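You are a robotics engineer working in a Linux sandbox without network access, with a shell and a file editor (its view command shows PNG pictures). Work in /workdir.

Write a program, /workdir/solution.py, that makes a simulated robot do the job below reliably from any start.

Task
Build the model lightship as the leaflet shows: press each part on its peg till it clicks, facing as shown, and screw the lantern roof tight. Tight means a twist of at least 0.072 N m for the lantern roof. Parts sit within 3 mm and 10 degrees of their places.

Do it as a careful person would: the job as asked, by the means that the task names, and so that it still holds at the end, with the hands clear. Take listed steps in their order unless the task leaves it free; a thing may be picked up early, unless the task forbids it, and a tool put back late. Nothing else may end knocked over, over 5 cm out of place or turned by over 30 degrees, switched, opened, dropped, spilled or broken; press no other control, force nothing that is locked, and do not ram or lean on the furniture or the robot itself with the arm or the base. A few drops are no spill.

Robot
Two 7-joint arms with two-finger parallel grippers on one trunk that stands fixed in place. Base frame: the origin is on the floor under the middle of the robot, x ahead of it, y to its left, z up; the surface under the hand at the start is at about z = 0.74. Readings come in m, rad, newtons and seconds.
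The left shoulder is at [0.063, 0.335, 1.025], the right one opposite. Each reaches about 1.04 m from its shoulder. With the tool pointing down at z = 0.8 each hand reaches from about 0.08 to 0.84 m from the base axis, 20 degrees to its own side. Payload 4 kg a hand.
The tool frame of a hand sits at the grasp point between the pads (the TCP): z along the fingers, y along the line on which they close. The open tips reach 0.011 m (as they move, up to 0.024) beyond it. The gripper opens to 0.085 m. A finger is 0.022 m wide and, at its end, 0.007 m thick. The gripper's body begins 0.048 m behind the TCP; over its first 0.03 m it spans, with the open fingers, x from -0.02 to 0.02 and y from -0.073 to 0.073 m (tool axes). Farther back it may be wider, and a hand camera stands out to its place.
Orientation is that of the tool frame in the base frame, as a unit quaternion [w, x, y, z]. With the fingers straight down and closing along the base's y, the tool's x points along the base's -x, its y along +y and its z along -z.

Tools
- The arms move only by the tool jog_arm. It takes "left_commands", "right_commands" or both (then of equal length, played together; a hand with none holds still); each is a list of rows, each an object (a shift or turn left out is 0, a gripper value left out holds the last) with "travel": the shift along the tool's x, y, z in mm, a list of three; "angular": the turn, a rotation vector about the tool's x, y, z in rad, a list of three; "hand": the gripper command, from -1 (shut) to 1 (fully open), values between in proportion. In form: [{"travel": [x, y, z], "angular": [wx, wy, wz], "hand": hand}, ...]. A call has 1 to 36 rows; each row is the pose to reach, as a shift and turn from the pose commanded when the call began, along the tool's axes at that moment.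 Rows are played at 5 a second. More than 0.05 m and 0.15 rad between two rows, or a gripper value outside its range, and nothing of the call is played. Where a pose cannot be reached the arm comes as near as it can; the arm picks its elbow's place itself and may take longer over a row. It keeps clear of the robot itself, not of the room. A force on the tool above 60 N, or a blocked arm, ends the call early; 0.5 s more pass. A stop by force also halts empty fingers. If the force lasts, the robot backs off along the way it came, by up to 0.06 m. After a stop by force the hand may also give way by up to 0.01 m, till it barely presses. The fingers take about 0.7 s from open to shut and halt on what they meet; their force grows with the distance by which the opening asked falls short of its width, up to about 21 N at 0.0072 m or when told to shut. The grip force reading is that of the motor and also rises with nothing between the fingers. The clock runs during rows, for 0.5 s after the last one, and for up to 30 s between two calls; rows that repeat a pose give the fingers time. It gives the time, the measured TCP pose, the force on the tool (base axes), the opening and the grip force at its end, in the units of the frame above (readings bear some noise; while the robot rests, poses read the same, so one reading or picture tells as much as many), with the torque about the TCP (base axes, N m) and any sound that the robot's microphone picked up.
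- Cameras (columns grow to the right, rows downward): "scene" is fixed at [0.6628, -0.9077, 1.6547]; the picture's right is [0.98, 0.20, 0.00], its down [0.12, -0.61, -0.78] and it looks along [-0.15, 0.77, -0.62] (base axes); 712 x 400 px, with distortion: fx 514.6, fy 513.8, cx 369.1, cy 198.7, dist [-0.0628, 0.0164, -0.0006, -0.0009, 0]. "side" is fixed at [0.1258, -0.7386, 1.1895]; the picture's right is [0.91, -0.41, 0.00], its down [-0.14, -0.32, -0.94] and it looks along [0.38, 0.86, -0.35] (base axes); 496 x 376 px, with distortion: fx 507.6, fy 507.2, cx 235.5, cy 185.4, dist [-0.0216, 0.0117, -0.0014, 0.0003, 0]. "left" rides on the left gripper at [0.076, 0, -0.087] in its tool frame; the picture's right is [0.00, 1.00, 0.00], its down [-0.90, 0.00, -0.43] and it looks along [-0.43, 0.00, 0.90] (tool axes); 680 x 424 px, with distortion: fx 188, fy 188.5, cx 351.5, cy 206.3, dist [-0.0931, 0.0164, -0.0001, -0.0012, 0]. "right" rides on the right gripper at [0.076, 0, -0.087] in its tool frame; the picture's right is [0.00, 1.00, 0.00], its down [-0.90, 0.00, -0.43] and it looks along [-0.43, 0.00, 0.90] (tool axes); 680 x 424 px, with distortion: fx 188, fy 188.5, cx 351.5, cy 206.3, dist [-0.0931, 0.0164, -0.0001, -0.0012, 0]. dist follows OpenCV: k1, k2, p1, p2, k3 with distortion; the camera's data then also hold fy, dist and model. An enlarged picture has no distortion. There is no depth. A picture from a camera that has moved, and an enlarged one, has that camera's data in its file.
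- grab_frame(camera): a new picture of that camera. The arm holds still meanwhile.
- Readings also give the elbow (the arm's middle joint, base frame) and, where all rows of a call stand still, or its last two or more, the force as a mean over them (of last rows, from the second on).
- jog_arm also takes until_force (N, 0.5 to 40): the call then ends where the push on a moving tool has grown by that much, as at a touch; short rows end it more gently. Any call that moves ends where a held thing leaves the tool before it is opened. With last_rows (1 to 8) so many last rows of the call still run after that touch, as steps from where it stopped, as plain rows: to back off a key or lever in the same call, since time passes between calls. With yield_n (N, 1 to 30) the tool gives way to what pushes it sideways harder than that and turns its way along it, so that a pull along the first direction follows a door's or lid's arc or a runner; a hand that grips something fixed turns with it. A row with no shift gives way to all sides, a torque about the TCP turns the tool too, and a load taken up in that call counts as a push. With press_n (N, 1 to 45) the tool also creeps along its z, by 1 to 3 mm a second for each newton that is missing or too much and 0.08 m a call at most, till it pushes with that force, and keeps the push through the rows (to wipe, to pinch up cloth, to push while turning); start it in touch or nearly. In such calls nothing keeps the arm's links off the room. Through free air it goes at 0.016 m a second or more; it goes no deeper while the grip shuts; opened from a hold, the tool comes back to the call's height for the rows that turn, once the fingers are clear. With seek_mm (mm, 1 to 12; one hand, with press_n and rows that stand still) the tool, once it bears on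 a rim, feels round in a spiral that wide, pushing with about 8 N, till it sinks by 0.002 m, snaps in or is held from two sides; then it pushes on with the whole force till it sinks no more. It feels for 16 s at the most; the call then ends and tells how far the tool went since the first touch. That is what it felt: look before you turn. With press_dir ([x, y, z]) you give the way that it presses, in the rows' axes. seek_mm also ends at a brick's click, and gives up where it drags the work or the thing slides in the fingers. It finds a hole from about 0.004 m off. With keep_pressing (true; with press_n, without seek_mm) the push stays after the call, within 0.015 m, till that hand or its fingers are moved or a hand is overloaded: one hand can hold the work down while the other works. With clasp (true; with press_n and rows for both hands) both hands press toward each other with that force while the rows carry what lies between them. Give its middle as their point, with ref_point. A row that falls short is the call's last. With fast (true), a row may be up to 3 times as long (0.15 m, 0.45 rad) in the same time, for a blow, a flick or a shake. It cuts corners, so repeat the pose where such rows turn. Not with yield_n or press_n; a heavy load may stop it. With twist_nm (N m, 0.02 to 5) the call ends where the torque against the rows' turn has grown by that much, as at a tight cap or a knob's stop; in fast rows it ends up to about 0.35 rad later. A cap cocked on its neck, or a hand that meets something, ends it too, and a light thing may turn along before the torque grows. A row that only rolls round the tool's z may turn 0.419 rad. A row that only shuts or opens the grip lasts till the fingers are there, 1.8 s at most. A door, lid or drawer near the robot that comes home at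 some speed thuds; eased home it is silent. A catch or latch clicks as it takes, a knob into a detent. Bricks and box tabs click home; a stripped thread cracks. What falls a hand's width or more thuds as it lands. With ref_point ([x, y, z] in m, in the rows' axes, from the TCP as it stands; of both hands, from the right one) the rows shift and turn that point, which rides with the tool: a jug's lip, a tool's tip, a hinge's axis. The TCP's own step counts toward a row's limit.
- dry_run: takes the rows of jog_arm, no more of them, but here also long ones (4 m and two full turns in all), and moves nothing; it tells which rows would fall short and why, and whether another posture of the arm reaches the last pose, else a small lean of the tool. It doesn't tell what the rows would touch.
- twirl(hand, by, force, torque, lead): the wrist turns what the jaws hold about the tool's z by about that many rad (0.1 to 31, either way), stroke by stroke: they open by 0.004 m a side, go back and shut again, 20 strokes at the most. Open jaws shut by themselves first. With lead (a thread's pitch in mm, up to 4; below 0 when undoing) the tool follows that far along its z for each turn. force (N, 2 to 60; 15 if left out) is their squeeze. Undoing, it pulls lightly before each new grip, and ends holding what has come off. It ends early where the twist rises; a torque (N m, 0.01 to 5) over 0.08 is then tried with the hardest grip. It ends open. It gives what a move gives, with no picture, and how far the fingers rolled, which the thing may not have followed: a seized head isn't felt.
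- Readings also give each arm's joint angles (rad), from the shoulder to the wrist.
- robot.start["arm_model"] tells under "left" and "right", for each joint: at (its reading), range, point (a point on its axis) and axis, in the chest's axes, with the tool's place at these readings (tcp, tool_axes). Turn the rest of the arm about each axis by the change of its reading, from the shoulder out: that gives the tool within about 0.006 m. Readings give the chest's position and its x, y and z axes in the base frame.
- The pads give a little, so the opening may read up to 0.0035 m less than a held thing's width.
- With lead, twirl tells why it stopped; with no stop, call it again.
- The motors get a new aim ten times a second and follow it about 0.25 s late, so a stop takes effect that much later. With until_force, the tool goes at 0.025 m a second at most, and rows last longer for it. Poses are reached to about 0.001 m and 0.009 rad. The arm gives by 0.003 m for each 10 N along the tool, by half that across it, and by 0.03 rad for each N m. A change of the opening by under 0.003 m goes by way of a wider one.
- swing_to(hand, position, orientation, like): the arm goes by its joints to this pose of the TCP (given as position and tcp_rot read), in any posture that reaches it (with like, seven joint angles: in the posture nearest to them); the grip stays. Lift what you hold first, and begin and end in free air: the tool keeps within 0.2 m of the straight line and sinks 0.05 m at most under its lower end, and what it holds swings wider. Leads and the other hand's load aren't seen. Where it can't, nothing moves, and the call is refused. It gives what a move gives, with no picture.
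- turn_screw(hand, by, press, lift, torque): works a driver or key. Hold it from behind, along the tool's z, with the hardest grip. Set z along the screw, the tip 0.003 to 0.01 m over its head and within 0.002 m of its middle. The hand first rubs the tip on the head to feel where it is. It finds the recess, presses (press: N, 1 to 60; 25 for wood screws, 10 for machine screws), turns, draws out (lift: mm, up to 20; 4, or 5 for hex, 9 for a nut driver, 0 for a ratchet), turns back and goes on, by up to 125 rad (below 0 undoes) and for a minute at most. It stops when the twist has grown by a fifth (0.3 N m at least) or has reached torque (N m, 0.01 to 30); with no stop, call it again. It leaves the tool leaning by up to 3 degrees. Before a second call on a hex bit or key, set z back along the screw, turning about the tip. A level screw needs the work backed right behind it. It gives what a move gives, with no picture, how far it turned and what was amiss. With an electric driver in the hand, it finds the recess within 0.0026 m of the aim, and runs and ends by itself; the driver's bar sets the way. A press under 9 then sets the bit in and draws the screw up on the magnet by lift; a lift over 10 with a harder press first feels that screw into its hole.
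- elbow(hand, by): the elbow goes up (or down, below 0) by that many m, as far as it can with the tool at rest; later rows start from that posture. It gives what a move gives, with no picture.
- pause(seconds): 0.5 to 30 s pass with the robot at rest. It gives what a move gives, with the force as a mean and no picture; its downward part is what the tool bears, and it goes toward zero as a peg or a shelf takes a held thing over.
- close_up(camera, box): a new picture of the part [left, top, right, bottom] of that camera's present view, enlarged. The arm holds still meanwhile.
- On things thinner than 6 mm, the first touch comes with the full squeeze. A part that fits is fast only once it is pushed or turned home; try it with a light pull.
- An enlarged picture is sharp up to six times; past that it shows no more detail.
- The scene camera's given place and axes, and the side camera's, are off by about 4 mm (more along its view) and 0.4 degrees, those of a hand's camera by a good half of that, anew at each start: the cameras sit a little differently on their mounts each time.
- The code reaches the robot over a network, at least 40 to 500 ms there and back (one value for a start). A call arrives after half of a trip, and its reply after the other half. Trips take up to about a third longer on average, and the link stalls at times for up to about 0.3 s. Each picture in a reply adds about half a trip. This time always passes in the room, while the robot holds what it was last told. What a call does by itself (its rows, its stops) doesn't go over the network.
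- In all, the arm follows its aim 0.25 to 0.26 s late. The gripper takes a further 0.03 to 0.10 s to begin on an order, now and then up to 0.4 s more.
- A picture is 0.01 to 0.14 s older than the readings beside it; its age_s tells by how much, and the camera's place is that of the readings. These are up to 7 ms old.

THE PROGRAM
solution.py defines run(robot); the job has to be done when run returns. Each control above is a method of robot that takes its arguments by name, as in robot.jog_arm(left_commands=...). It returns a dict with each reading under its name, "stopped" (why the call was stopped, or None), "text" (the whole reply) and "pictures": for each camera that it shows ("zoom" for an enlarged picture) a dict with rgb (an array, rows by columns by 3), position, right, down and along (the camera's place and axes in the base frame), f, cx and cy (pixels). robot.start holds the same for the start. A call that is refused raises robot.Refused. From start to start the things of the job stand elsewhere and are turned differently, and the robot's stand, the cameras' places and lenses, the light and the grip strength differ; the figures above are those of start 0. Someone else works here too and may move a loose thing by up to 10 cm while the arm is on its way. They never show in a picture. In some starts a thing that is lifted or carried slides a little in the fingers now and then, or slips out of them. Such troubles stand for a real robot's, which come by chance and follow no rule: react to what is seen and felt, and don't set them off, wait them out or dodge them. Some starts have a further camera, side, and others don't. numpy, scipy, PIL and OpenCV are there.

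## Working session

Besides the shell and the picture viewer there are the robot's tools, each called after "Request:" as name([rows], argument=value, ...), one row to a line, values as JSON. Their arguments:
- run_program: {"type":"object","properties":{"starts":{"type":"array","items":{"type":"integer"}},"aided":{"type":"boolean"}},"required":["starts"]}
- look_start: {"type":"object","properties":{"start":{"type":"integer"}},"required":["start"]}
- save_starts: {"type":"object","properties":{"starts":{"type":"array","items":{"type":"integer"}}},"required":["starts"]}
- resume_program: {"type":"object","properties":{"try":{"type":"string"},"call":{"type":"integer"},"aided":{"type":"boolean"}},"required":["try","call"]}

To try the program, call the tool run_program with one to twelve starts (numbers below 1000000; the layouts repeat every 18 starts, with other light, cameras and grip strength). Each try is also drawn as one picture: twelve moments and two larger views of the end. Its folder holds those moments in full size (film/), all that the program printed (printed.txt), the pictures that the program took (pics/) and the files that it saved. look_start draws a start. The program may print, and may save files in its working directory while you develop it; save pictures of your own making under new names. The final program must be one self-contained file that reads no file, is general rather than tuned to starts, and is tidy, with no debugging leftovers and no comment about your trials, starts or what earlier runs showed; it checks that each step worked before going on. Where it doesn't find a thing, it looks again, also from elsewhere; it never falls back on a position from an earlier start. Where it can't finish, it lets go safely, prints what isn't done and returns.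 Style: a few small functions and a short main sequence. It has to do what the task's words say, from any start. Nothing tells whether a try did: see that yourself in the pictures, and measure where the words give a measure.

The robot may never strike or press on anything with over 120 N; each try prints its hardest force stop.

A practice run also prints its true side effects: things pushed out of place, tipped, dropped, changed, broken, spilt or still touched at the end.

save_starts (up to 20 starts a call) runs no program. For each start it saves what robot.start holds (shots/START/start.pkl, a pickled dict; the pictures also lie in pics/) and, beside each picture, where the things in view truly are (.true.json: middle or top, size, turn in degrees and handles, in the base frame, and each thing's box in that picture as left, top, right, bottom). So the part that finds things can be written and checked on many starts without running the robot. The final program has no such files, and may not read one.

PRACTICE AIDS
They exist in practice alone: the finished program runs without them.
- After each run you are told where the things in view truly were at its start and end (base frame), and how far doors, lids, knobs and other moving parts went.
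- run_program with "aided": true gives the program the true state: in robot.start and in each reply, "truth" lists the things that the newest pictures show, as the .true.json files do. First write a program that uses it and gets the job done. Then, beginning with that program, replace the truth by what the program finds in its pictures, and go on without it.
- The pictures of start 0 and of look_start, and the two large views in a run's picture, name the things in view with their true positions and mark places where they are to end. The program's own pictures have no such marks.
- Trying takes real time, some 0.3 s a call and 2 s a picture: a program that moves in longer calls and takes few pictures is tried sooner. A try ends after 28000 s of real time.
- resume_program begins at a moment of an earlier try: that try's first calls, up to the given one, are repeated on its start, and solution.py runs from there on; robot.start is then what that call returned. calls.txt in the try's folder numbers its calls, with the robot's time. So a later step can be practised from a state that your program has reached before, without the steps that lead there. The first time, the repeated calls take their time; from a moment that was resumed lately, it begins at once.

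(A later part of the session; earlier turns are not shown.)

```bash
cd /workdir && cat src/c_fit.py src/d_hand.py
```

```text
# ---------------------------------------------------------------- fitting shapes to pictures

# A colour is a stretch of log(red / green), log(yellow / blue) and a range of log brightness.
COLOURS = {
    "black": ((-0.06, 0), (0.02, 0.03), 0, 4.3), "grey": ((0, -0.02), (0.04, 0.12), 4.0, 5.3),
    "white": ((-0.06, 0.02), (0.05, 0.13), 4.3, 6), "brown": ((0, 0), (0.35, 0.6), 0, 4.4),
    "red": ((0.45, 0.3), (1.3, 0.85), 0, 5), "orange": ((0.38, 0.65), (0.69, 1.4), 3.5, 5.2),
    "yellow": ((0.13, 0.58), (0.2, 1.5), 3.3, 5.4), "green": ((-0.42, 0.21), (-1.05, 0.09), 0, 4.5),
    "blue": ((-0.3, -0.42), (-0.6, -0.8), 0, 4.8), "sea": ((-0.12, -0.1), (-0.62, -0.5), 4.0, 5.1),
    "sage": ((-0.2, 0.05), (-0.28, 0.04), 4.0, 5), "tan": ((0.17, 0.52), (0.28, 0.76), 3.4, 4.9),
    "wood": ((0.12, 0.3), (0.22, 0.52), 4.3, 5.4), "mat": ((-0.26, 0.02), (-0.42, -0.03), 3.7, 4.9),
    "glass": ((-0.14, -0.05), (0.08, 0.22), 3.8, 5.1), "slate": ((-0.11, -0.15), (-0.15, -0.2), 3.9, 4.7)}


class View:
    """An enlarged (undistorted) picture and the pose of the camera that took it."""

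    def __init__(self, picture, mount=np.eye(4), cast=(0, 0, 0)):
        u, _, vt = np.linalg.svd(np.array([picture["right"], picture["down"], picture["along"]], float).T)
        self.given = pose(picture["position"], u @ vt)
        self.camera = self.given @ mount
        self.f, self.centre = picture["f"], np.array([picture["cx"], picture["cy"]])
        self.rgb = np.asarray(picture["rgb"])
        self.size = np.array(self.rgb.shape[1::-1])
        smooth = cv2.GaussianBlur(self.rgb.astype(np.float32), (0, 0), 0.9)
        self.tone = cv2.transform(np.sqrt(smooth / 255), np.array([[1 / 3] * 3, [1, -1, 0], [0.4, 0.4, -0.8]]))
        self.chroma = cv2.transform(np.log(smooth + 10), np.array([[1, -1, 0], [0.5, 0.5, -1], [1 / 3] * 3]))
        self.chroma -= np.float32(cast)
        self.layers = {}

    @property
    def eye(self):
        return self.camera[:3, 3]

    def pixels(self, points):
        q = apply(inverse(self.camera), points)
        return q[..., :2] / np.maximum(q[..., 2:], 1e-4) * self.f + self.centre

    def on_plane(self, pixels, z):
        q = (np.asarray(pixels, float) - self.centre) / self.f
        ray = np.concatenate([q, np.ones_like(q[..., :1])], -1) @ self.camera[:3, :3].T
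        return self.eye + ray * ((z - self.eye[2]) / ray[..., 2:])

    def scale(self, point):
        """Pixels to a metre at that point."""
        return self.f / max(apply(inverse(self.camera), point)[2], 0.01)

    def shows(self, pixels, margin=2):
        return ((pixels > margin) & (pixels < self.size - 1 - margin)).all(-1)

    def coloured(self, colour):
        """How like that colour each pixel is, from 0 to 1."""
        a, b, dark, bright = map(np.float32, COLOURS[colour])
        red, yellow, light = cv2.split(self.chroma)
        red, yellow, (dr, dy) = red - a[0], yellow - a[1], b - a
        share = ((red * dr + yellow * dy) / (dr ** 2 + dy ** 2)).clip(0, 1)
        off = (red - share * dr) ** 2 + (yellow - share * dy) ** 2 + (0.4 * (light - light.clip(dark, bright))) ** 2
        return 1 / (1 + (off / 0.1 ** 2) ** 2)

    def layer(self, name, shrink):
        """A colour's map, or that of the edges' directions (as doubled angles), at a smaller size."""
        if (name, shrink) not in self.layers:
            image = self.tone if name == "edges" else self.coloured(name)
            image = cv2.resize(image, None, fx=1 / shrink, fy=1 / shrink, interpolation=cv2.INTER_AREA)
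            if name == "edges":
                x, y = (cv2.Sobel(image, -1, *order, scale=1 / 8) for order in ((1, 0), (0, 1)))
                xx, yy, xy = (x * x).sum(2), (y * y).sum(2), (x * y).sum(2)
                image = cv2.GaussianBlur(np.dstack([xx - yy, 2 * xy]) / (xx + yy + 0.018 ** 2)[..., None], (0, 0), 0.6)
            self.layers[name, shrink] = image
        return self.layers[name, shrink]

    def probe(self, name, points, shifts, grain):
        """That layer at each of the points under each of the shifts."""
        shrink = 2 ** (round(2 * np.log2(max(grain * self.scale(points[0]), 1))) / 2)
        x, y, z = (np.add.outer(a, b, dtype=np.float32) for a, b in zip(
            apply(inverse(self.camera), points).T, self.camera[:3, :3].T @ shifts.T))
        u, v = (c / z * float(self.f / shrink) + float((m + 0.5) / shrink - 0.5) for c, m in zip((x, y), self.centre))
        return cv2.remap(self.layer(name, shrink), u, v, cv2.INTER_LINEAR)


def sample(image, pixels):
    pixels = pixels.astype(np.float32)
    return cv2.remap(image, pixels[..., 0], pixels[..., 1], cv2.INTER_LINEAR, borderMode=cv2.BORDER_REPLICATE)


def in_sight(view, shape, T, rows, covers, most):
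    """Those of the rows (which begin with a point of the shape) that the view shows."""
    rows = thinned(rows[view.shows(view.pixels(apply(T, rows[:, :3])))], 3 * most)
    for cover, place, grow in [(shape, T, -0.15 * MM)] + [(cover, place, 0.5 * MM) for cover, place in covers]:
        rows = rows[~cover.hides(apply(inverse(place) @ T, rows[:, :3]), apply(inverse(place), view.eye), grow)]
    return thinned(rows, most)


def seen_edges(view, shape, T, covers=(), most=500):
    return in_sight(view, shape, T, shape.outline(apply(inverse(T), view.eye)), covers, most)


def drawn(view, edges, T):
    """Those edge points in the base frame, as pixels, and their normals in the picture."""
    points = apply(T, edges[:, :3])
    pixels = view.pixels(points)
    ahead = view.pixels(apply(T, edges[:, :3] + MM * edges[:, 3:])) - pixels
    return points, pixels, ahead[:, ::-1] * [1, -1] / np.linalg.norm(ahead, axis=1, keepdims=True)


def edge_offsets(view, pixels, normals, reach):
    """How far along each normal the picture's nearest clear edge lies, and how clear it is (0 to 1)."""
    steps = np.arange(-np.ceil(reach) - 2, np.ceil(reach) + 3)
    along = normals[:, None, ::-1] * [1, -1]
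    lines = pixels[:, None] + steps[:, None] * normals[:, None]
    tone = sum(sample(view.tone, lines + k * along) for k in (-1.2, 0, 1.2)) / 3
    slope = np.linalg.norm(tone[:, 2:] - tone[:, :-2], axis=2) / 2
    before, here, after = slope[:, :-2], slope[:, 1:-1], slope[:, 2:]
    merit = here / (here + 0.03) * (here >= np.maximum(before, after)) * np.exp(-(steps[2:-2] / reach) ** 2)
    best = np.arange(len(pixels)), merit.argmax(1)
    bend = np.minimum(before[best] - 2 * here[best] + after[best], -1e-9)
    offsets = steps[2:-2][best[1]] + np.clip((before[best] - after[best]) / (2 * bend), -0.5, 0.5)
    return offsets, (merit[best] > 0) * here[best] ** 2 / (here[best] ** 2 + 0.008 ** 2)


def evidence(view, edges, T, reach):
    """Normal equations for the shift and turn that would lay the edges on the picture's, and each edge's weight."""
    if not len(edges):
        return np.zeros((6, 6)), np.zeros(6), np.zeros(0)
    points, pixels, normals = drawn(view, edges, T)
    scale = view.scale(points.mean(0))
    reach = max(reach * scale, 2.0)
    offsets, clear = edge_offsets(view, pixels, normals, reach)
    weights = clear / (1 + (offsets / (0.45 * reach)) ** 2) ** 2
    q = apply(inverse(view.camera), points)
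    pushes = np.c_[normals, -np.sum(normals * q[:, :2] / q[:, 2:], axis=1)] * view.f / q[:, 2:] @ view.camera[:3, :3].T
    J = np.c_[pushes, np.cross(points - T[:3, 3], pushes)]
    noise = max(0.4 * MM * scale, 1.0)
    return J.T * weights @ J / noise ** 2, J.T @ (weights * offsets) / noise ** 2, weights


def difference(T, start):
    return np.r_[T[:3, 3] - start[:3, 3], rotvec(T @ inverse(start))]


def leeway(shift, turn, axes=np.eye(3)):
    """How firmly a pose is known, from its likely shifts (mm) and turns (rad) along those axes."""
    both = np.kron(np.eye(2), axes)
    return both @ np.diag(np.r_[np.multiply(shift, MM), turn] ** -2.0) @ both.T


def standing(turn=0.5):
    return leeway((10, 10, 0.02), (1e-4, 1e-4, turn))


def fit(views, shape, T, firmness, covers=(), reach=1.5 * MM):
    """Move a shape onto the edges in the views."""
    start = T
    for spans in np.geomspace(reach, 0.25 * MM, 9).reshape(3, 3):
        seen = [seen_edges(view, shape, T, covers) for view in views]
        for span in spans:
            H, g = firmness, firmness @ difference(start, T)
            for view, edges in zip(views, seen):
                more = evidence(view, edges, T, span)
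                H, g = H + more[0], g + more[1]
            T = nudged(T, np.linalg.solve(H, g))
    return T


def support(view, shape, T, covers=()):
    """The share of the shape's edges that the view bears out."""
    weights = evidence(view, seen_edges(view, shape, T, covers), T, 0.3 * MM)[2]
    return weights.sum() / max(len(weights), 30)


# ---------------------------------------------------------------- searching pictures for shapes

def edge_match(views, shape, T, shifts, grain, covers):
    """How well the pictures' edges follow the shape's under each shift; edges that all run one way count less."""
    total, count = np.zeros(len(shifts)), 0
    for view in views:
        points, _, normals = drawn(view, seen_edges(view, shape, T, covers, 120), T)
        if len(points):
            a, b = np.float32(normals).T
            doubled, seen = np.c_[a * a - b * b, 2 * a * b], view.probe("edges", points, shifts, grain)
            agreement = (seen @ doubled[:, :, None]).sum(0)
            total += agreement[:, 0] - 0.6 * np.linalg.norm(seen.sum(0) - agreement * doubled.mean(0), axis=1)
            count += len(points)
    return total.clip(0) / max(count, 30)


def colour_match(views, shape, T, shifts, grain, covers):
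    """How much of the shape has its own colour in the pictures under each shift."""
    total, count = np.full(len(shifts), 0.8), 2
    for view in views:
        faces = in_sight(view, shape, T, shape.faces(apply(inverse(T), view.eye)), covers, 60)
        for index in np.unique(faces[:, 6]):
            points = apply(T, faces[faces[:, 6] == index, :3])
            total += view.probe(shape.colours[int(index)], points, shifts, grain).sum(0)
        count += len(faces)
    return total / count


def match(views, shape, T, shifts, grain, covers=(), least_colour=0.0):
    colours = colour_match(views, shape, T, shifts, grain, covers)
    edges = edge_match(views, shape, T, shifts, grain, covers) if colours.max() > least_colour else 0
    return colours * (0.1 + edges)


def lattice(*reaches, step):
    """Points a step apart that reach that far each way along x, y and z."""
    axes = [np.arange(-(reach // step), reach // step + 1) * step for reach in (*reaches, 0)[:3]]
    return np.stack(np.meshgrid(*axes), -1).reshape(-1, 3)


def sweep(views, shape, T, reach, turn, covers=(), axes=np.eye(3)):
    """The best match within that reach along the axes and that turn about the upright, from coarse to fine."""
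    step = max(reach) / 12
    while True:
        step = max(step, 0.5 * MM)
        shifts = lattice(*reach, step=step) @ axes.T
        count = min(int(np.ceil(turn * shape.spread / (2 * step))), 12)
        poses = [nudged(T, np.r_[0, 0, 0, 0, 0, yaw]) for yaw in np.linspace(-turn, turn, 2 * count + 1)]
        scores = np.array([match(views, shape, turned, shifts, 0.7 * step, covers) for turned in poses])
        i, k = np.unravel_index(scores.argmax(), scores.shape)
        T = nudged(poses[i], np.r_[shifts[k], 0, 0, 0])
        if step == 0.5 * MM:
            return T
        reach, turn, step = np.minimum(reach, 2.1 * step), turn / max(count, 2), step / 2.5


def likeness(views, shape, T, covers=()):
    """How well the pictures bear the shape out at that pose."""
    return match(views, shape, T, np.zeros((1, 3)), 0.6 * MM, covers)[0]


def facing_views(views, point):
    """The three views that show the point nearest to their middle."""
    offsets = np.array([np.abs(view.pixels(point) / view.size - 0.5).max() for view in views])
    return [views[i] for i in np.argsort(offsets)[:3] if offsets[i] < 0.46]


def polish(views, shape, T, reach, turn, covers):
    """The best pose near a rough one, after how well the shape shows there and stands out from its ground."""
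    views = facing_views(views, apply(T, shape.middle))
    T = fit(views, shape, sweep(views, shape, T, (reach, reach), turn, covers), standing(turn + 1e-4), covers, MM)
    around = 2.2 * shape.spread * np.array([upright((0, 0, 0), a)[:3, 0] for a in np.arange(8) * np.pi / 4])
    return likeness(views, shape, T, covers) * (1 - colour_match(views, shape, T, around, 2 * MM, covers).mean()), T


def search(views, shape, stances, middle, reach, possible, covers=(), most=5):
    """The likeliest poses of the shape at the possible spots round that middle, each with its likeness.

    Stances are its ways to stand, as poses over the base frame's origin.
    """
    step = shape.grain
    tile, rows = lattice(16.5 * step, 16.5 * step, step=step), []
    for centre in middle + lattice(*np.add(reach, 16 * step), step=33 * step):
        shifts = tile[possible(centre + tile)]
        seen = facing_views(views, centre + apply(stances[0], shape.middle))[:2]
        for i, stance in enumerate(stances if seen and len(shifts) else ()):
            scores = match(seen, shape, pose(centre) @ stance, shifts, 0.7 * step, covers, least_colour=0.3)
            if i == 0 and scores.max() < (0.03 if shape.spread < 0.05 else 0.01):
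                break
            rows += [(scores[k], i, *(centre + shifts[k])) for k in np.argsort(-scores)[:40]]
    rows, found = np.array(sorted(rows, reverse=True)).reshape(-1, 5), []
    while len(rows) and len(found) < most:
        here, guesses = np.linalg.norm(rows[:, 2:] - rows[0, 2:], axis=1) < 0.8 * shape.spread + 5 * MM, []
        for T in (pose(spot) @ stances[int(i)] for _, i, *spot in rows[here]):
            if len(guesses) < 3 and all(np.linalg.norm(difference(T, guess)[3:]) > 0.6 for guess in guesses):
                guesses.append(T)
        turn = 0.3 * (len(stances) > 1)
        found.append(max((polish(views, shape, T, 3 * step, turn, covers) for T in guesses), key=itemgetter(0)))
        rows = rows[~here]
    return sorted(found, key=itemgetter(0), reverse=True)


# ---------------------------------------------------------------- moving a hand

UPPER_ARM, FOREARM, WRIST_TO_TCP, FULL_OPENING = 0.421, 0.314, 0.309, 0.085
CAMERA = pose([0.0758, 0, -0.0868], [-0.3488, -0.3488, 1.5427])
TUCK = [0.2, 0, 0.4, 0, -0.3, 0, 0.2]  # a change of the joints that swivels the elbow to the right


class Mishap(Exception):
    """Something did not go as planned, and calls for a fresh look and another go."""


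def pointing(heading, tilt=0.0):
    """The tool pointing down with its camera toward the heading, the fingers tilted that way."""
    return Rotation.from_euler("ZXY", [heading, np.pi, tilt]).as_matrix()


def raised(T, by):
    return pose(T[:3, 3] + [0, 0, by], T[:3, :3])


class Hand:
    """One arm with its gripper, its camera and the part that it holds."""

    def __init__(self, robot, side):
        self.robot, self.side, self.sign = robot, side, 1 if side == "left" else -1
        self.shoulder = np.array(robot.start["chest position"]) + robot.start["arm_model"][side]["point"][1]
        self.home, self.other_home = (pose([0.36, 0.36 * s - 0.02, 1.08], pointing(0)) for s in (self.sign, -self.sign))
        self.lens, self.mount, self.cast, self.bias = robot.start["pictures"][side], None, None, np.zeros(6)
        self.part, self.held, self.grasp, self.heard = None, None, None, ""
        self.note(robot.start)

    def note(self, reply):
        w, x, y, z = reply[self.side + "_tcp_rot"]
        self.reading = pose(reply[self.side + "_position"], Rotation.from_quat([x, y, z, w]).as_matrix())
        self.opening, self.reply = reply[self.side + "_opening"], reply
        self.heard += str(reply.get("heard") or "")
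        if self.part:
            self.part.pose = self.tool @ self.held
            if self.opening < 2 * MM:
                raise Mishap(f"the {self.part.kind.name} slipped out of the fingers")
        return reply["stopped"]

    @property
    def tool(self):
        return nudged(self.reading, self.bias)

    def hold(self, part, T):
        """Take note that the hand holds this part, at that pose."""
        self.part, part.pose, self.held = part, T, inverse(self.tool) @ T
        self.grasp.tool = inverse(self.held)

    def fingers(self):
        return fingers(round(self.opening / MM)), self.tool

    def bearing(self, tool):
        """The direction from the shoulder to the wrist, and the wrist's offset from the shoulder."""
        arm = apply(tool, [0, 0, -WRIST_TO_TCP]) - self.shoulder
        return np.arctan2(arm[1], arm[0]), arm

    def forearm(self, tool):
        """The forearm's axes in this pose, with the elbow up."""
        bearing, arm = self.bearing(tool)
        span = np.linalg.norm(arm)
        bend = np.arccos(np.clip((FOREARM ** 2 + span ** 2 - UPPER_ARM ** 2) / (2 * FOREARM * span), -1, 1))
        return Rotation.from_euler("ZY", [bearing, bend - np.arcsin(arm[2] / span)]).as_matrix()

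    def strain(self, tool):
        """How near the arm is to a limit, or to the other arm at its home, in this pose: 1 and more is too much."""
        x, y, z = (self.forearm(tool).T @ tool[:3, :3]).T
        arm, other = self.bearing(tool)[1], (self.other_home[:3, 3] - self.shoulder)[:2]
        apart = min(np.linalg.norm(other - arm[:2] * min(1, other @ arm[:2] / (arm[:2] @ arm[:2]))),
                    np.linalg.norm((self.other_home - tool)[:2, 3]))
        flex, twist, roll = np.arccos(z[0]), np.arctan2(z[1], -z[2]), np.arctan2(y[0], x[0])
        return max(abs(np.linalg.norm(arm) - 0.495) / 0.232, abs(flex - 1.05) / 0.92, abs(twist) / 1.3,
                   abs(roll) / 2.75, 0.23 / (apart + MM), 0.2 / max(arm[0] + self.shoulder[0], MM))

    def swing(self, tool, like):
        """Go to the pose by the joints, in the posture nearest to those angles, if the arm can."""
        x, y, z, w = Rotation.from_matrix(tool[:3, :3]).as_quat().tolist()
        with suppress(self.robot.Refused):
            self.note(self.robot.swing_to(hand=self.side, position=tool[:3, 3].tolist(), orientation=[w, x, y, z], like=like))

    def unfold(self):
        """Swing home, into the posture with the elbow up; an elbow that stands far out is raised first."""
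        if self.sign * (self.reply[self.side + "_elbow"][1] - self.shoulder[1]) > 0.1:
            self.note(self.robot.elbow(hand=self.side, by=0.2))
        self.swing(self.home, [0.15 + 0.05 * self.sign, 0.2, 0.1 + 0.1 * self.sign, 1.6, 0, 1.35, 0])

    def mind_elbow(self, ahead, wall):
        """Tuck the elbow in if it would near the wall on the left in that pose; raise it if it has swung aside."""
        top, top_ahead = (apply(T, [0, 0, -WRIST_TO_TCP]) - FOREARM * self.forearm(T)[:, 0] for T in (self.tool, ahead))
        aside, spare = self.reply[self.side + "_elbow"] - top, wall - 0.115 - top_ahead[1]
        if aside[1] > spare:
            self.swing(self.reading, np.add(self.reply[self.side + "_joint angles"], TUCK).tolist())
            trace("tuck", hand=self, aside=aside, top=top)  #D
        elif np.linalg.norm(aside) > 0.11 and spare > 0:
            self.note(self.robot.elbow(hand=self.side, by=0.2))

    def between(self, a, b, step=45 * MM):
        """Poses along the straight way from a to b; the wrist rolls the way round that it can."""
        ends = []
        for T in (a, b):
            axis = np.cross([0, 0, -1], T[:3, 2])
            lean = axis / np.sinc(np.arccos(np.clip(-T[2, 2], -1, 1)) / np.pi)
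            bearing = self.bearing(T)[0]
            ends.append(np.r_[T[:3, 3], lean, bearing + wrap(yaw_of(pose(turn=-lean) @ T) - bearing)])
        change = ends[1] - ends[0]
        count = int(max(np.linalg.norm(change[:3]) / step, np.linalg.norm(change[3:]) / 0.12)) + 1
        return [pose(p[:3], p[3:6]) @ pose(turn=pointing(p[6])) for p in np.linspace(*ends, count + 1)[1:]]

    def play(self, poses, opening=None, **options):
        """Go through the poses, a row each; returns why the arm stopped early, or None."""
        grip = {} if opening is None else {"hand": float(np.clip(2 * opening / FULL_OPENING - 1, -1, 1))}
        for first in range(0, len(poses), 21):
            steps = [inverse(self.tool) @ T for T in poses[first:first + 21]]
            rows = [{"travel": (T[:3, 3] / MM).tolist(), "angular": rotvec(T).tolist(), **grip} for T in steps]
            if self.note(self.robot.jog_arm(**{self.side + "_commands": rows}, **options)):
                return self.reply["stopped"]
            if np.linalg.norm((self.tool - poses[first + len(rows) - 1])[:3, 3]) > 15 * MM:
                return "it fell short"
        return None

    def move(self, *targets, opening=None, step=45 * MM, **options):
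        poses = []
        for a, b in zip((self.tool, *targets), targets):
            poses += self.between(a, b, step) + [b]
        return self.play(poses, opening, **options)

    def settle(self, target, point=(0, 0, 0), within=0.4 * MM):
        """Edge toward the target until that point of the tool stands over its place."""
        for _ in range(3):
            error = apply(target, point) - apply(self.tool, point)
            if np.linalg.norm(error[:2]) < within:
                break
            self.play([pose(0.45 * error) @ self.tool])

    def grip(self, opening):
        self.play([self.tool], opening)

    def shoot(self, box):
        return self.robot.close_up(camera=self.side, box=box)["pictures"]["zoom"]

    def look(self, points):
        """An enlarged picture that takes in the points, with the arm at rest."""
        self.note(self.robot.pause(seconds=0.5))
        lens = self.lens
        q = apply(inverse(self.tool @ CAMERA @ self.mount), points)
        q = (q[:, :2] / q[:, 2:].clip(0.02)).clip(-1.6, 1.6)
        r2 = (q ** 2).sum(1, keepdims=True)
        pixels = q * (1 + lens["dist"][0] * r2 + lens["dist"][1] * r2 ** 2) * lens["f"] + [lens["cx"], lens["cy"]]
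        size = np.array(lens["rgb"].shape[1::-1])
        half = size * np.clip((np.ptp(pixels, axis=0) / size).max(), 1 / 6, 0.9) / 2
        middle = ((pixels.min(0) + pixels.max(0)) / 2).clip(half, size - 1 - half)
        view = View(self.shoot(np.r_[middle - half, middle + half].round().astype(int).tolist()), self.mount, self.cast)
        self.bias = difference(view.given @ inverse(CAMERA), self.reading)
        self.note(self.reply | {"heard": None})
        return view

    def calibrate(self, of_table, of_fingers):
        """Learn the camera's colour cast from the green mat, and how it sits on its mount from the open fingers."""
        chroma = np.vstack([View(picture).chroma[::4, ::4].reshape(-1, 3) for picture in of_table])
        green = chroma[(chroma[:, 0] < -0.2) & (chroma[:, 1] - chroma[:, 0] > 0.2), :2]
        self.cast = (*(np.median(green, 0) - [-0.345, -0.005]), 0) if len(green) > 3000 else (0, 0, 0)
        views = [View(picture) for picture in of_fingers]
        for view in views:
            view.camera = CAMERA
        shifts = lattice(9 * MM, 9 * MM, 9 * MM, step=MM)
        T = pose(shifts[edge_match(views, OPEN_PADS, np.eye(4), shifts, 0.7 * MM, ()).argmax()])
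        T = fit(views, OPEN_PADS, T, leeway((3, 3, 3), (0.003,) * 3), reach=MM)
        self.mount = inverse(T @ CAMERA) @ CAMERA
```

```bash
cd /workdir && cat src/e_scene.py src/f_plan.py
```

```text
# ---------------------------------------------------------------- what stands where

MIDDLE, REACH, CELL = np.array([0.6, 0.1, 0]), (0.42, 0.56), 6 * MM


@dataclass(eq=False)
class Thing:
    shape: Shape
    pose: np.ndarray
    kind: Kind = None

    def box(self, margin):
        """The corners of a box round it."""
        return apply(self.pose, list(product(*zip(self.shape.low - margin, self.shape.high + margin))))

    def resembles(self, other):
        return other.kind is self.kind and np.linalg.norm((other.pose - self.pose)[:3, 3]) < 0.01

    def points(self):
        return apply(self.pose, np.vstack([self.shape.skin[:, :3], self.shape.edges[::3, :3]]))

    def stands_on(self, spots, margin):
        """Which of the spots on the table it takes up."""
        return beneath(apply(self.pose, self.shape.corners), spots, margin)


def beneath(corners, spots, margin=0.0):
    """Which of the spots lie within the outline of those corners, as seen from above."""
    outline = ConvexHull(corners[:, :2]).equations
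    return (spots[..., :2] @ outline[:, :2].T + outline[:, 2]).max(-1) < margin


def stances(kind, height):
    """The part standing at that height over the base frame's origin, turned every way that looks different."""
    step = np.pi / (12 if kind.shape.spread < 0.05 else 24)
    return [upright((0, 0, height), yaw) for yaw in np.arange(0, max(kind.period - 0.01, 0.1), step)]


def locate(views, shape, guesses, reach):
    """The pose of a large thing on the table, from the best of several rough guesses."""
    poses = [fit(views, shape, sweep(views, shape, guess, reach, 0.05), standing()) for guess in guesses]
    return max(poses, key=partial(likeness, views, shape))


class Scene:
    """The ship as built so far, the loose parts, and all else that is in the way."""

    def __init__(self):
        self.ship, self.leaflet = Thing(HULL, None), Thing(LEAFLET, None)
        self.steps, self.slack = list(STEPS), None
        self.parts, self.racks, self.false_finds, self.flops = [], [], [], []
        self.blocked, self.clutter, self.wall = None, None, None
        self.known, self.mishaps = False, 0

    def take_stock(self, views):
        """Find everything afresh in pictures of the whole table."""
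        self.find_ship(views, upright(MIDDLE + [0, 0, TABLE], -np.pi / 2), 0.2, np.pi / 2)
        behind = [upright(self.ship.pose[:3, 3] + [0.13, 0, 0], yaw) for yaw in np.linspace(-0.4, 0.4, 9)]
        self.leaflet.pose = locate(views, LEAFLET, behind, (0.12, 0.14))
        if self.blocked is None:
            self.map_table(views)
        self.find_parts(views)
        self.known = True

    def find_ship(self, views, guess, reach, turn):
        rough = sweep(views, self.ship.shape, guess, (reach, reach), turn)
        T = locate(views, self.ship.shape, [rough, rough @ upright((0, 0, 0), np.pi)], (0.02, 0.02))
        trace("located", views=views, T=T, scene=self)  #D
        if likeness(views, self.ship.shape, T) < 0.15:
            raise Mishap("the ship is not in sight")
        self.ship.pose = T

    def map_table(self, views):
        """Find where the table is bare, and put up points for the walls, cards and boxes that bound it."""
        shifts = lattice(*REACH, step=CELL)
        cells = (MIDDLE + shifts).reshape(len(np.unique(shifts[:, 1])), -1, 3)
        bare = np.max([view.probe(colour, np.array([MIDDLE + [0, 0, TABLE]]), shifts, CELL / 2)[0]
                       for view in views for colour in ("wood", "mat", "slate")], 0).reshape(cells.shape[:2]) > 0.6
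        blocked = cv2.morphologyEx(np.uint8(~bare), cv2.MORPH_CLOSE, np.ones((3, 3)))
        self.blocked = cv2.morphologyEx(blocked, cv2.MORPH_OPEN, np.ones((9, 9))) > 0
        self.blocked |= self.leaflet.stands_on(cells, 0)
        near, self.wall = cells[0, self.blocked.mean(0) < 0.6, 0].min(), cells[self.blocked.mean(1) < 0.6, 0, 1].max()
        self.blocked |= cells[..., 0] < near
        things = self.blocked & ((cells[..., 0] > near + 0.03) | (cells[..., 1] > self.wall))
        things &= ~self.leaflet.stands_on(cells, 0.025)
        _, labels, boxes, _ = cv2.connectedComponentsWithStats(np.uint8(things))
        long = boxes[:, cv2.CC_STAT_WIDTH] * CELL > 0.16
        tall = things & long[labels]
        for column, row, length, width, _ in boxes[~long]:  # the shaded far side of a box can pass for the mat
            things[row:row + width, column:column + length + 3] = True
        rim = things & ~cv2.erode(np.uint8(things), np.ones((3, 3))).astype(bool)
        layers = [cells[rim & (tall | (z < 0.09))] + [0, 0, TABLE + z] for z in np.arange(0, 0.45, 0.01)]
        self.clutter = np.vstack(layers + [cells[things & ~tall] + [0, 0, TABLE + 0.085]])

    def ways(self, kind):
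        """The ways in which a part of this kind may stand: after a mishap it may have fallen over."""
        return [kind, *fallen(kind)] if self.mishaps or self.flops else [kind]

    def odds(self, way):
        """How likely a part is to stand that way; less so for each move that has failed with it."""
        return (0.8 if way.lean else 1) * 0.85 ** sum(move.part.kind is way for move in self.flops)

    def scan(self, views, ways, floors):
        """Where a part may stand in one of those ways on one of those floors, each find with its score."""
        for way, floor in product(ways, floors):
            aboard = floor > RACK.high[2]
            possible = partial(self.aboard, floor) if aboard else partial(self.suits, way)
            for score, T in search(views, way.shape, stances(way, TABLE + floor), MIDDLE, REACH, possible, most=4):
                if not aboard or self.ship.shape.gap(apply(inverse(self.ship.pose) @ T, [way.shape.middle])) > 3 * MM:
                    yield score * self.odds(way) * (0.8 if aboard else 1), Thing(way.shape, T, way)

    def finds(self, views, kind, count):
        """Where parts of this kind may be: standing, else fallen, and the next part even aboard or on its seat."""
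        ways, is_next = self.ways(kind), kind is self.steps[0][0]
        finds = list(self.scan(views, [kind], [0] + [RACK.high[2]] * (kind is MAST)))
        if sum(score > 0.35 for score, _ in finds) < count or (is_next and self.flops):
            finds += self.scan(views, ways[1:], [0])
        if is_next and self.mishaps:
            finds += self.scan(views, ways, np.multiply(DECKS, MM))
            score = likeness(facing_views(views, self.seat()[:3, 3]), kind.shape, self.seat(), self.covers())
            finds.append((0.6 * score, Thing(kind.shape, self.seat(), kind)))
        return finds

    def find_parts(self, views):
        """Search for all the parts still to be mounted; a find that a closer look did not bear out ranks low."""
        self.parts = []
        for kind in PLAINEST_FIRST:
            count = sum(kind is wanted for wanted, _ in self.steps)
            finds = [(score * 0.4 ** sum(map(part.resembles, self.false_finds)), part)
                     for score, part in (self.finds(views, kind, count) if count else ()) if score > 0.1 * 0.85 ** self.mishaps]
            trace("finds", finds=finds)  #D
            for _, part in sorted(finds, key=itemgetter(0), reverse=True):
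                if len(self.loose(kind)) < count and not any(twin.stands_on(part.pose[:3, 3], 0) for twin in self.loose(kind)):
                    self.parts.append(part)
        masts = [part.pose[:3, 3] for part in self.loose(MAST)]
        if len(masts) == 2 and not self.racks:
            (x, y, _), (dx, dy, _) = np.mean(masts, 0), masts[1] - masts[0]
            self.racks = [Thing(RACK, upright((x, y, TABLE), np.arctan2(dy, dx)))]

    def loose(self, kind):
        return [part for part in self.parts if part.kind.name == kind.name]

    def aboard(self, floor, spots):
        """At which of the spots the ship, its pegs aside, reaches just that high."""
        tops = np.zeros(len(spots))
        for colour, points in self.ship.shape.solids if self.ship.stands_on(spots, 0).any() else ():
            if colour != "grey":
                tops = np.maximum(tops, points[:, 2].max() * MM * beneath(apply(self.ship.pose, points * MM), spots))
        return np.abs(tops - floor) < MM

    def vacant(self, spots, margin=4 * MM, but=None):
        """Which of the spots are on the table and not taken up by anything known."""
        column, row = (np.round((spots - MIDDLE)[:, :2] / CELL) + np.array(self.blocked.shape[::-1]) // 2).astype(int).T
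        vacant = ~self.blocked[row.clip(0, len(self.blocked) - 1), column.clip(0, self.blocked.shape[1] - 1)]
        for thing in self.things(but):
            if vacant.any() and np.linalg.norm((spots - thing.pose[:3, 3])[:, :2], axis=1).min() < 2 * thing.shape.radius + margin:
                vacant &= ~thing.stands_on(spots, margin)
        return vacant

    def suits(self, way, spots, but=None):
        """At which of the spots on the table a part may lie that way; what props one up is the ship's base."""
        if way.propped:
            return self.ship.stands_on(spots, way.shape.spread) & ~self.ship.stands_on(spots, -0.01)
        return self.vacant(spots, but=but)

    def free_spot(self, near, but):
        """A roomy spot on the table near that one."""
        spots = near + lattice(0.15, 0.2, step=0.01)
        taken = cKDTree(self.obstacles(but)[:, :2]).query(spots[:, :2])[0]
        merit = np.minimum(taken, 0.08) - 0.15 * np.linalg.norm(spots - near, axis=1)
        merit -= sum(~self.vacant(spots + [dx, 0, 0], but=but) for dx in (-0.06, 0))
        return spots[merit.argmax()]

    def things(self, but=None):
        return [thing for thing in [self.ship, self.leaflet, *self.parts] if thing is not but]

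    def obstacles(self, but=None):
        points = np.vstack([self.clutter] + [thing.points() for thing in self.things(but) + self.racks])
        return points[np.unique((points / (3 * MM)).round() @ [1e6, 1e3, 1], return_index=True)[1]]

    def covers(self, but=None):
        return [(thing.shape, thing.pose) for thing in self.things(but)]

    def skyline(self, but=None):
        """The height that clears everything that somebody might have moved."""
        return max(thing.pose[2, 3] + thing.shape.high[2] for thing in [self.ship, *self.parts] if thing is not but)

    def seat(self):
        """Where the next part belongs."""
        return self.ship.pose @ pose(np.multiply(self.steps[0][1], MM))

    def around_seat(self, peg):
        """The next part's peg, or else the rest of the ship, in the frame of the seat."""
        return Shape(*[(colour, points) for colour, points in shifted(self.ship.shape.solids, -np.array(self.steps[0][1]))
                       if peg == (colour != "line" and np.linalg.norm(points[:, :2].mean(0)) < 3 < points[:, 2].max())])

    def peg(self):
        return self.around_seat(peg=True)

    def build(self, part):
        self.parts.remove(part)
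        self.ship.shape = Shape(*self.ship.shape.solids, *shifted(part.shape.solids, self.steps.pop(0)[1]))
        self.mishaps = 0


# ---------------------------------------------------------------- choosing grips and ways

GENTLY = {"step": 5 * MM, "until_force": 5}
TILTS = np.radians(range(-40, 57, 8))
SKEWS = (0, 20, -20, 35, -35, 60, -60, 90)
YAWS = np.radians(range(0, 360, 15))
WHIM = np.random.default_rng(0)


@dataclass(eq=False)
class Grasp:
    """A way to hold a part: the tool's pose in the part's frame."""
    hand: Hand
    tool: np.ndarray
    widths: tuple
    opening: float
    cost: float


@dataclass(eq=False)
class Move:
    """A part's way from one pose to another in one grasp."""
    cost: float = np.inf
    part: Thing = None
    grasp: Grasp = None
    start: np.ndarray = None
    goal: np.ndarray = None
    final: bool = True


def pinch_cost(shape, tool, width):
    """What speaks against a grip of that width in this pose: pads that miss the shape, or close on a slope."""
    x, y, z = apply(inverse(tool), thinned(np.vstack([shape.skin[:, :3], shape.edges[:, :3]]), 1500)).T
    depth = np.minimum(11 * MM - np.abs(x), tip_of(width) - z)
    outer, inner = (np.ptp(np.r_[0, y[depth > margin]]) for margin in (0, 2.5 * MM))
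    return 8 * (outer > inner + 0.6 * MM) if inner > max(0.8 * width, 9 * MM) else np.inf


@lru_cache(maxsize=None)
def holds(kind, skew, side, tilt):
    """The cost, tool pose, width and span of the kind's grips at those angles.

    Of a fallen part's many grips, these are the best on each stretch and the best in which it can be stood up.
    """
    found = []
    for (rank, (closing, width, middle)), height in product(enumerate(kind.grips), kind.heights):
        turn = pointing(np.radians(closing + skew + side), tilt)
        span = 2 * np.abs(kind.shape.corners @ turn[:, 1]).max() if skew or kind.lean else width * MM
        width = min(width * MM, span)
        tip = turn @ [8 * np.sin(tilt), 0, 5] + middle * upright((0, 0, 0), np.radians(skew))[:3, 0]
        tip[2] = height + 11 * abs(np.sin(tilt))
        tool = pose(tip * MM - turn[:, 2] * tip_of(width), turn)
        cost = 0.3 * abs(skew) + 12 * abs(tilt) + 0.1 * (height - kind.heights[0])
        cost += 0.3 * rank + 0.1 * tip[1] ** 2 + pinch_cost(kind.shape, tool, width) if kind.lean else 6 * rank
        if cost < np.inf and WRIST.gap(apply(inverse(tool), kind.shape.edges[::5, :3])) > 3 * MM:
            found.append((middle // 5, (cost, tool, width, span)))
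    if not kind.lean:
        return [hold for _, hold in found]
    found.sort(key=lambda entry: -entry[1][0])
    clear = [hold for _, hold in found if not meets_table(stood_up(kind, (0, 0, TABLE)) @ hold[1], hold[2])]
    return [*dict(found).values(), *clear[-1:]]


def grasps(kind, hands, skews=(0,), spares=(14, 7)):
    """The kind's grips, with the fingers tilted about their closing line or skewed about the upright (in degrees)."""
    for hand, skew, side, tilt, spare in product(hands, skews, (90, -90) if kind.period or kind.lean else (90,), TILTS, spares):
        for cost, tool, width, span in holds(kind, skew, side, tilt):
            if span + spare * MM < FULL_OPENING:
                yield Grasp(hand, tool, (0.65 * width, span + 4 * MM), span + spare * MM, cost + 0.2 * (spares[0] - spare))


def meets_table(tool, opening):
    jaws = fingers(round(opening / MM))
    return min(apply(tool, jaws.corners)[:, 2].min(), apply(tool, WRIST.corners)[:, 2].min() - 5 * MM) < TABLE - MM


def room(tool, opening, points):
    """How far the hand, in this pose, keeps from the points; none if it meets the table."""
    if meets_table(tool, opening):
        return 0
    local = apply(inverse(tool), points)
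    local = local[(np.abs(local[:, :2]) < 0.13).all(1) & (local[:, 2] < 0.05)]
    return min(fingers(round(opening / MM)).gap(local), WRIST.gap(local))


def screened(tool, spot, points):
    """Whether any of the points stands between the camera and the spot."""
    sight = (tool @ CAMERA)[:3, 3] - spot
    shares = ((points - spot) @ sight / (sight @ sight)).clip(0.2, 1)
    return (np.linalg.norm(points - spot - shares[:, None] * sight, axis=1) < 9 * MM).any()


def repeats(tool, flops):
    """How much a pick-up with the tool in this pose is like those of the failed moves."""
    changes = [inverse(tool) @ move.start @ move.grasp.tool for move in flops]
    return sum(abs(np.diag(T).prod()) ** 3 for T in changes if np.linalg.norm(T[:3, 3]) < 0.02)


def best_stance(grasp, poses, points, flops=()):
    """Of the part's poses, the one at which this grasp is easiest, and its cost."""
    strains = [max(grasp.hand.strain(raised(T @ grasp.tool, z)) for z in (0, 0.06)) for T in poses]
    foot = poses[0][2, 3] if lean_of(poses[0]) < 0.5 else TABLE
    points = points[(points[:, 2] > foot + MM) & (np.abs(points[:, :2] - poses[0][:2, 3]) < 0.35).all(1)]
    best = np.inf, poses[np.argmin(strains)]
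    for i in np.argsort(strains):
        tool = poses[i] @ grasp.tool
        cost = 3 * strains[i] ** 8 + 0.3 * abs(wrap(yaw_of(tool) - grasp.hand.bearing(tool)[0]))
        if strains[i] < 1 and cost < best[0]:
            gap = min(room(raised(tool, z), grasp.opening, points) for z in (0, 15 * MM, 40 * MM))
            cost += max(0, 9 - gap / MM) ** 2 * 0.2 if gap > MM else np.inf
            cost += 1.5 * screened(raised(tool, 0.05), poses[i][:3, 3], points) + 5 * repeats(tool, flops)
            best = min(best, (cost, poses[i]), key=itemgetter(0))
    return best


def plan_move(choices, part, start, goals, points, flops=()):
    """The cheapest way to take a part from the start to one of the goals in one of those grasps."""
    best = Move()
    for grasp in sorted(choices, key=attrgetter("cost")):
        if grasp.cost >= best.cost:
            break
        pick = best_stance(grasp, alike(part.kind, start), points, flops)
        if grasp.cost + pick[0] < best.cost:
            place = best_stance(grasp, goals, points)
            best = min(best, Move(grasp.cost + pick[0] + place[0], part, grasp, pick[1], place[1]), key=attrgetter("cost"))
    return best


def stood_up(kind, spot, yaw=0.0):
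    """The pose on that spot from which a fallen part comes to stand on its foot."""
    turn = pose(turn=(0, -kind.lean, 0))
    return upright(spot, yaw) @ raised(turn, -apply(turn, kind.shape.corners)[:, 2].min())


def plan(hands, scene, part):
    """The part's next move: onto the ship, up if it has fallen, or first to a handier spot on the table."""
    kind, points, spot = part.kind, scene.obstacles(part), scene.free_spot(np.array([0.38, 0, TABLE]), part)
    ends = [stood_up(kind, spot, yaw) for yaw in YAWS] if kind.lean else alike(kind, scene.seat())
    whim = 3 * max(scene.mishaps - 1, 0)
    choices = [replace(grasp, cost=grasp.cost + whim * WHIM.random()) for grasp in grasps(kind, hands)
               if not meets_table(ends[0] @ grasp.tool, grasp.opening)]
    direct = replace(plan_move(choices, part, part.pose, ends, points, scene.flops), final=not kind.lean)
    if direct.cost < 9 + 12 * kind.lean + whim:
        return direct
    stops = [upright(spot, yaw) for yaw in np.arange(0, kind.period or 0.1, np.pi / 6)]
    onward = [plan_move(choices, part, stop, ends, points).cost for stop in stops]
    goals = [T for stop, cost in zip(stops, onward) if cost < min(onward) + 1 for T in alike(kind, stop)]
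    choices = grasps(kind, hands, skews=SKEWS if kind.period else (0,))
    relay = plan_move(choices, part, part.pose, goals, points, scene.flops) if goals else Move()
    return min(direct, replace(relay, cost=relay.cost + min(onward) + 4, final=False), key=attrgetter("cost"))


def clearance(hand, tool, points):
    """How far the hand and its load keep from the points in that pose, up to 1 cm; below zero out of reach."""
    gaps = [0.01, room(tool, hand.opening, points), 0.2 * (1.05 - hand.strain(tool))]
    if hand.part:
        gaps.append(hand.part.shape.gap(apply(inverse(tool @ hand.held), points)))
    return min(gaps)


def route(hand, scene, target):
    """The stops on a way to the target: over everything if the arm reaches so high, else round the tallest things."""
    body = hand.fingers()[0].corners
    body = np.vstack([body, apply(hand.held, hand.part.shape.corners)]) if hand.part else body
    points, floor = scene.obstacles(hand.part), scene.skyline(hand.part) + 12 * MM
    inside = pose([0.42, (hand.tool[1, 3] + target[1, 3]) / 2, 0], pointing(hand.bearing(target)[0]))
    best = -np.inf, None
    for height, stops in product(floor + np.r_[0:0.17:0.02, -0.02:TABLE + 0.02 - floor:-0.02], ([], [inside])):
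        way = [raised(T, max(0, height - apply(T, body)[:, 2].min())) for T in [hand.tool, *stops, target]]
        poses = [T for a, b in zip(way, way[1:]) for T in hand.between(a, b, 20 * MM)]
        gap = min(clearance(hand, T, points[points[:, 2] > height - 12 * MM]) for T in poses)
        best = max(best, (gap - MM * bool(best[1]), way), key=itemgetter(0))
        if gap > 8 * MM:
            return way
    print("no clear way %.1f" % (best[0] / MM))  #D
    return best[1]


def travel(hand, scene, target, opening=None):
    """Go up, across and down to the target, with an eye on the elbow while aloft."""
    way = route(hand, scene, target)
    poses = [T for a, b in zip(way, way[1:]) for T in hand.between(a, b)]
    stopped = way[0][2, 3] > hand.tool[2, 3] + MM and hand.move(way[0])
    while poses and not stopped:
        hand.mind_elbow(poses[:12][-1], scene.wall)
        count = int(np.clip((scene.wall - 0.07 - hand.reply[hand.side + "_elbow"][1]) / 0.018, 3, 12))
        leg, poses = poses[:count], poses[count:]
        stopped = hand.play([*leg, leg[-1]], opening)
    if not stopped:
        hand.mind_elbow(target, scene.wall)
    if stopped or hand.move(target, **GENTLY):
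        hand.move(raised(hand.tool, 0.03))
        raise Mishap(f"the {hand.side} arm was stopped on its way")


def park(hands, scene):
    for hand in hands:
        if scene.wall and np.linalg.norm(difference(hand.tool, hand.home)) > 0.05:
            travel(hand, scene, hand.home)
            hand.unfold()
```

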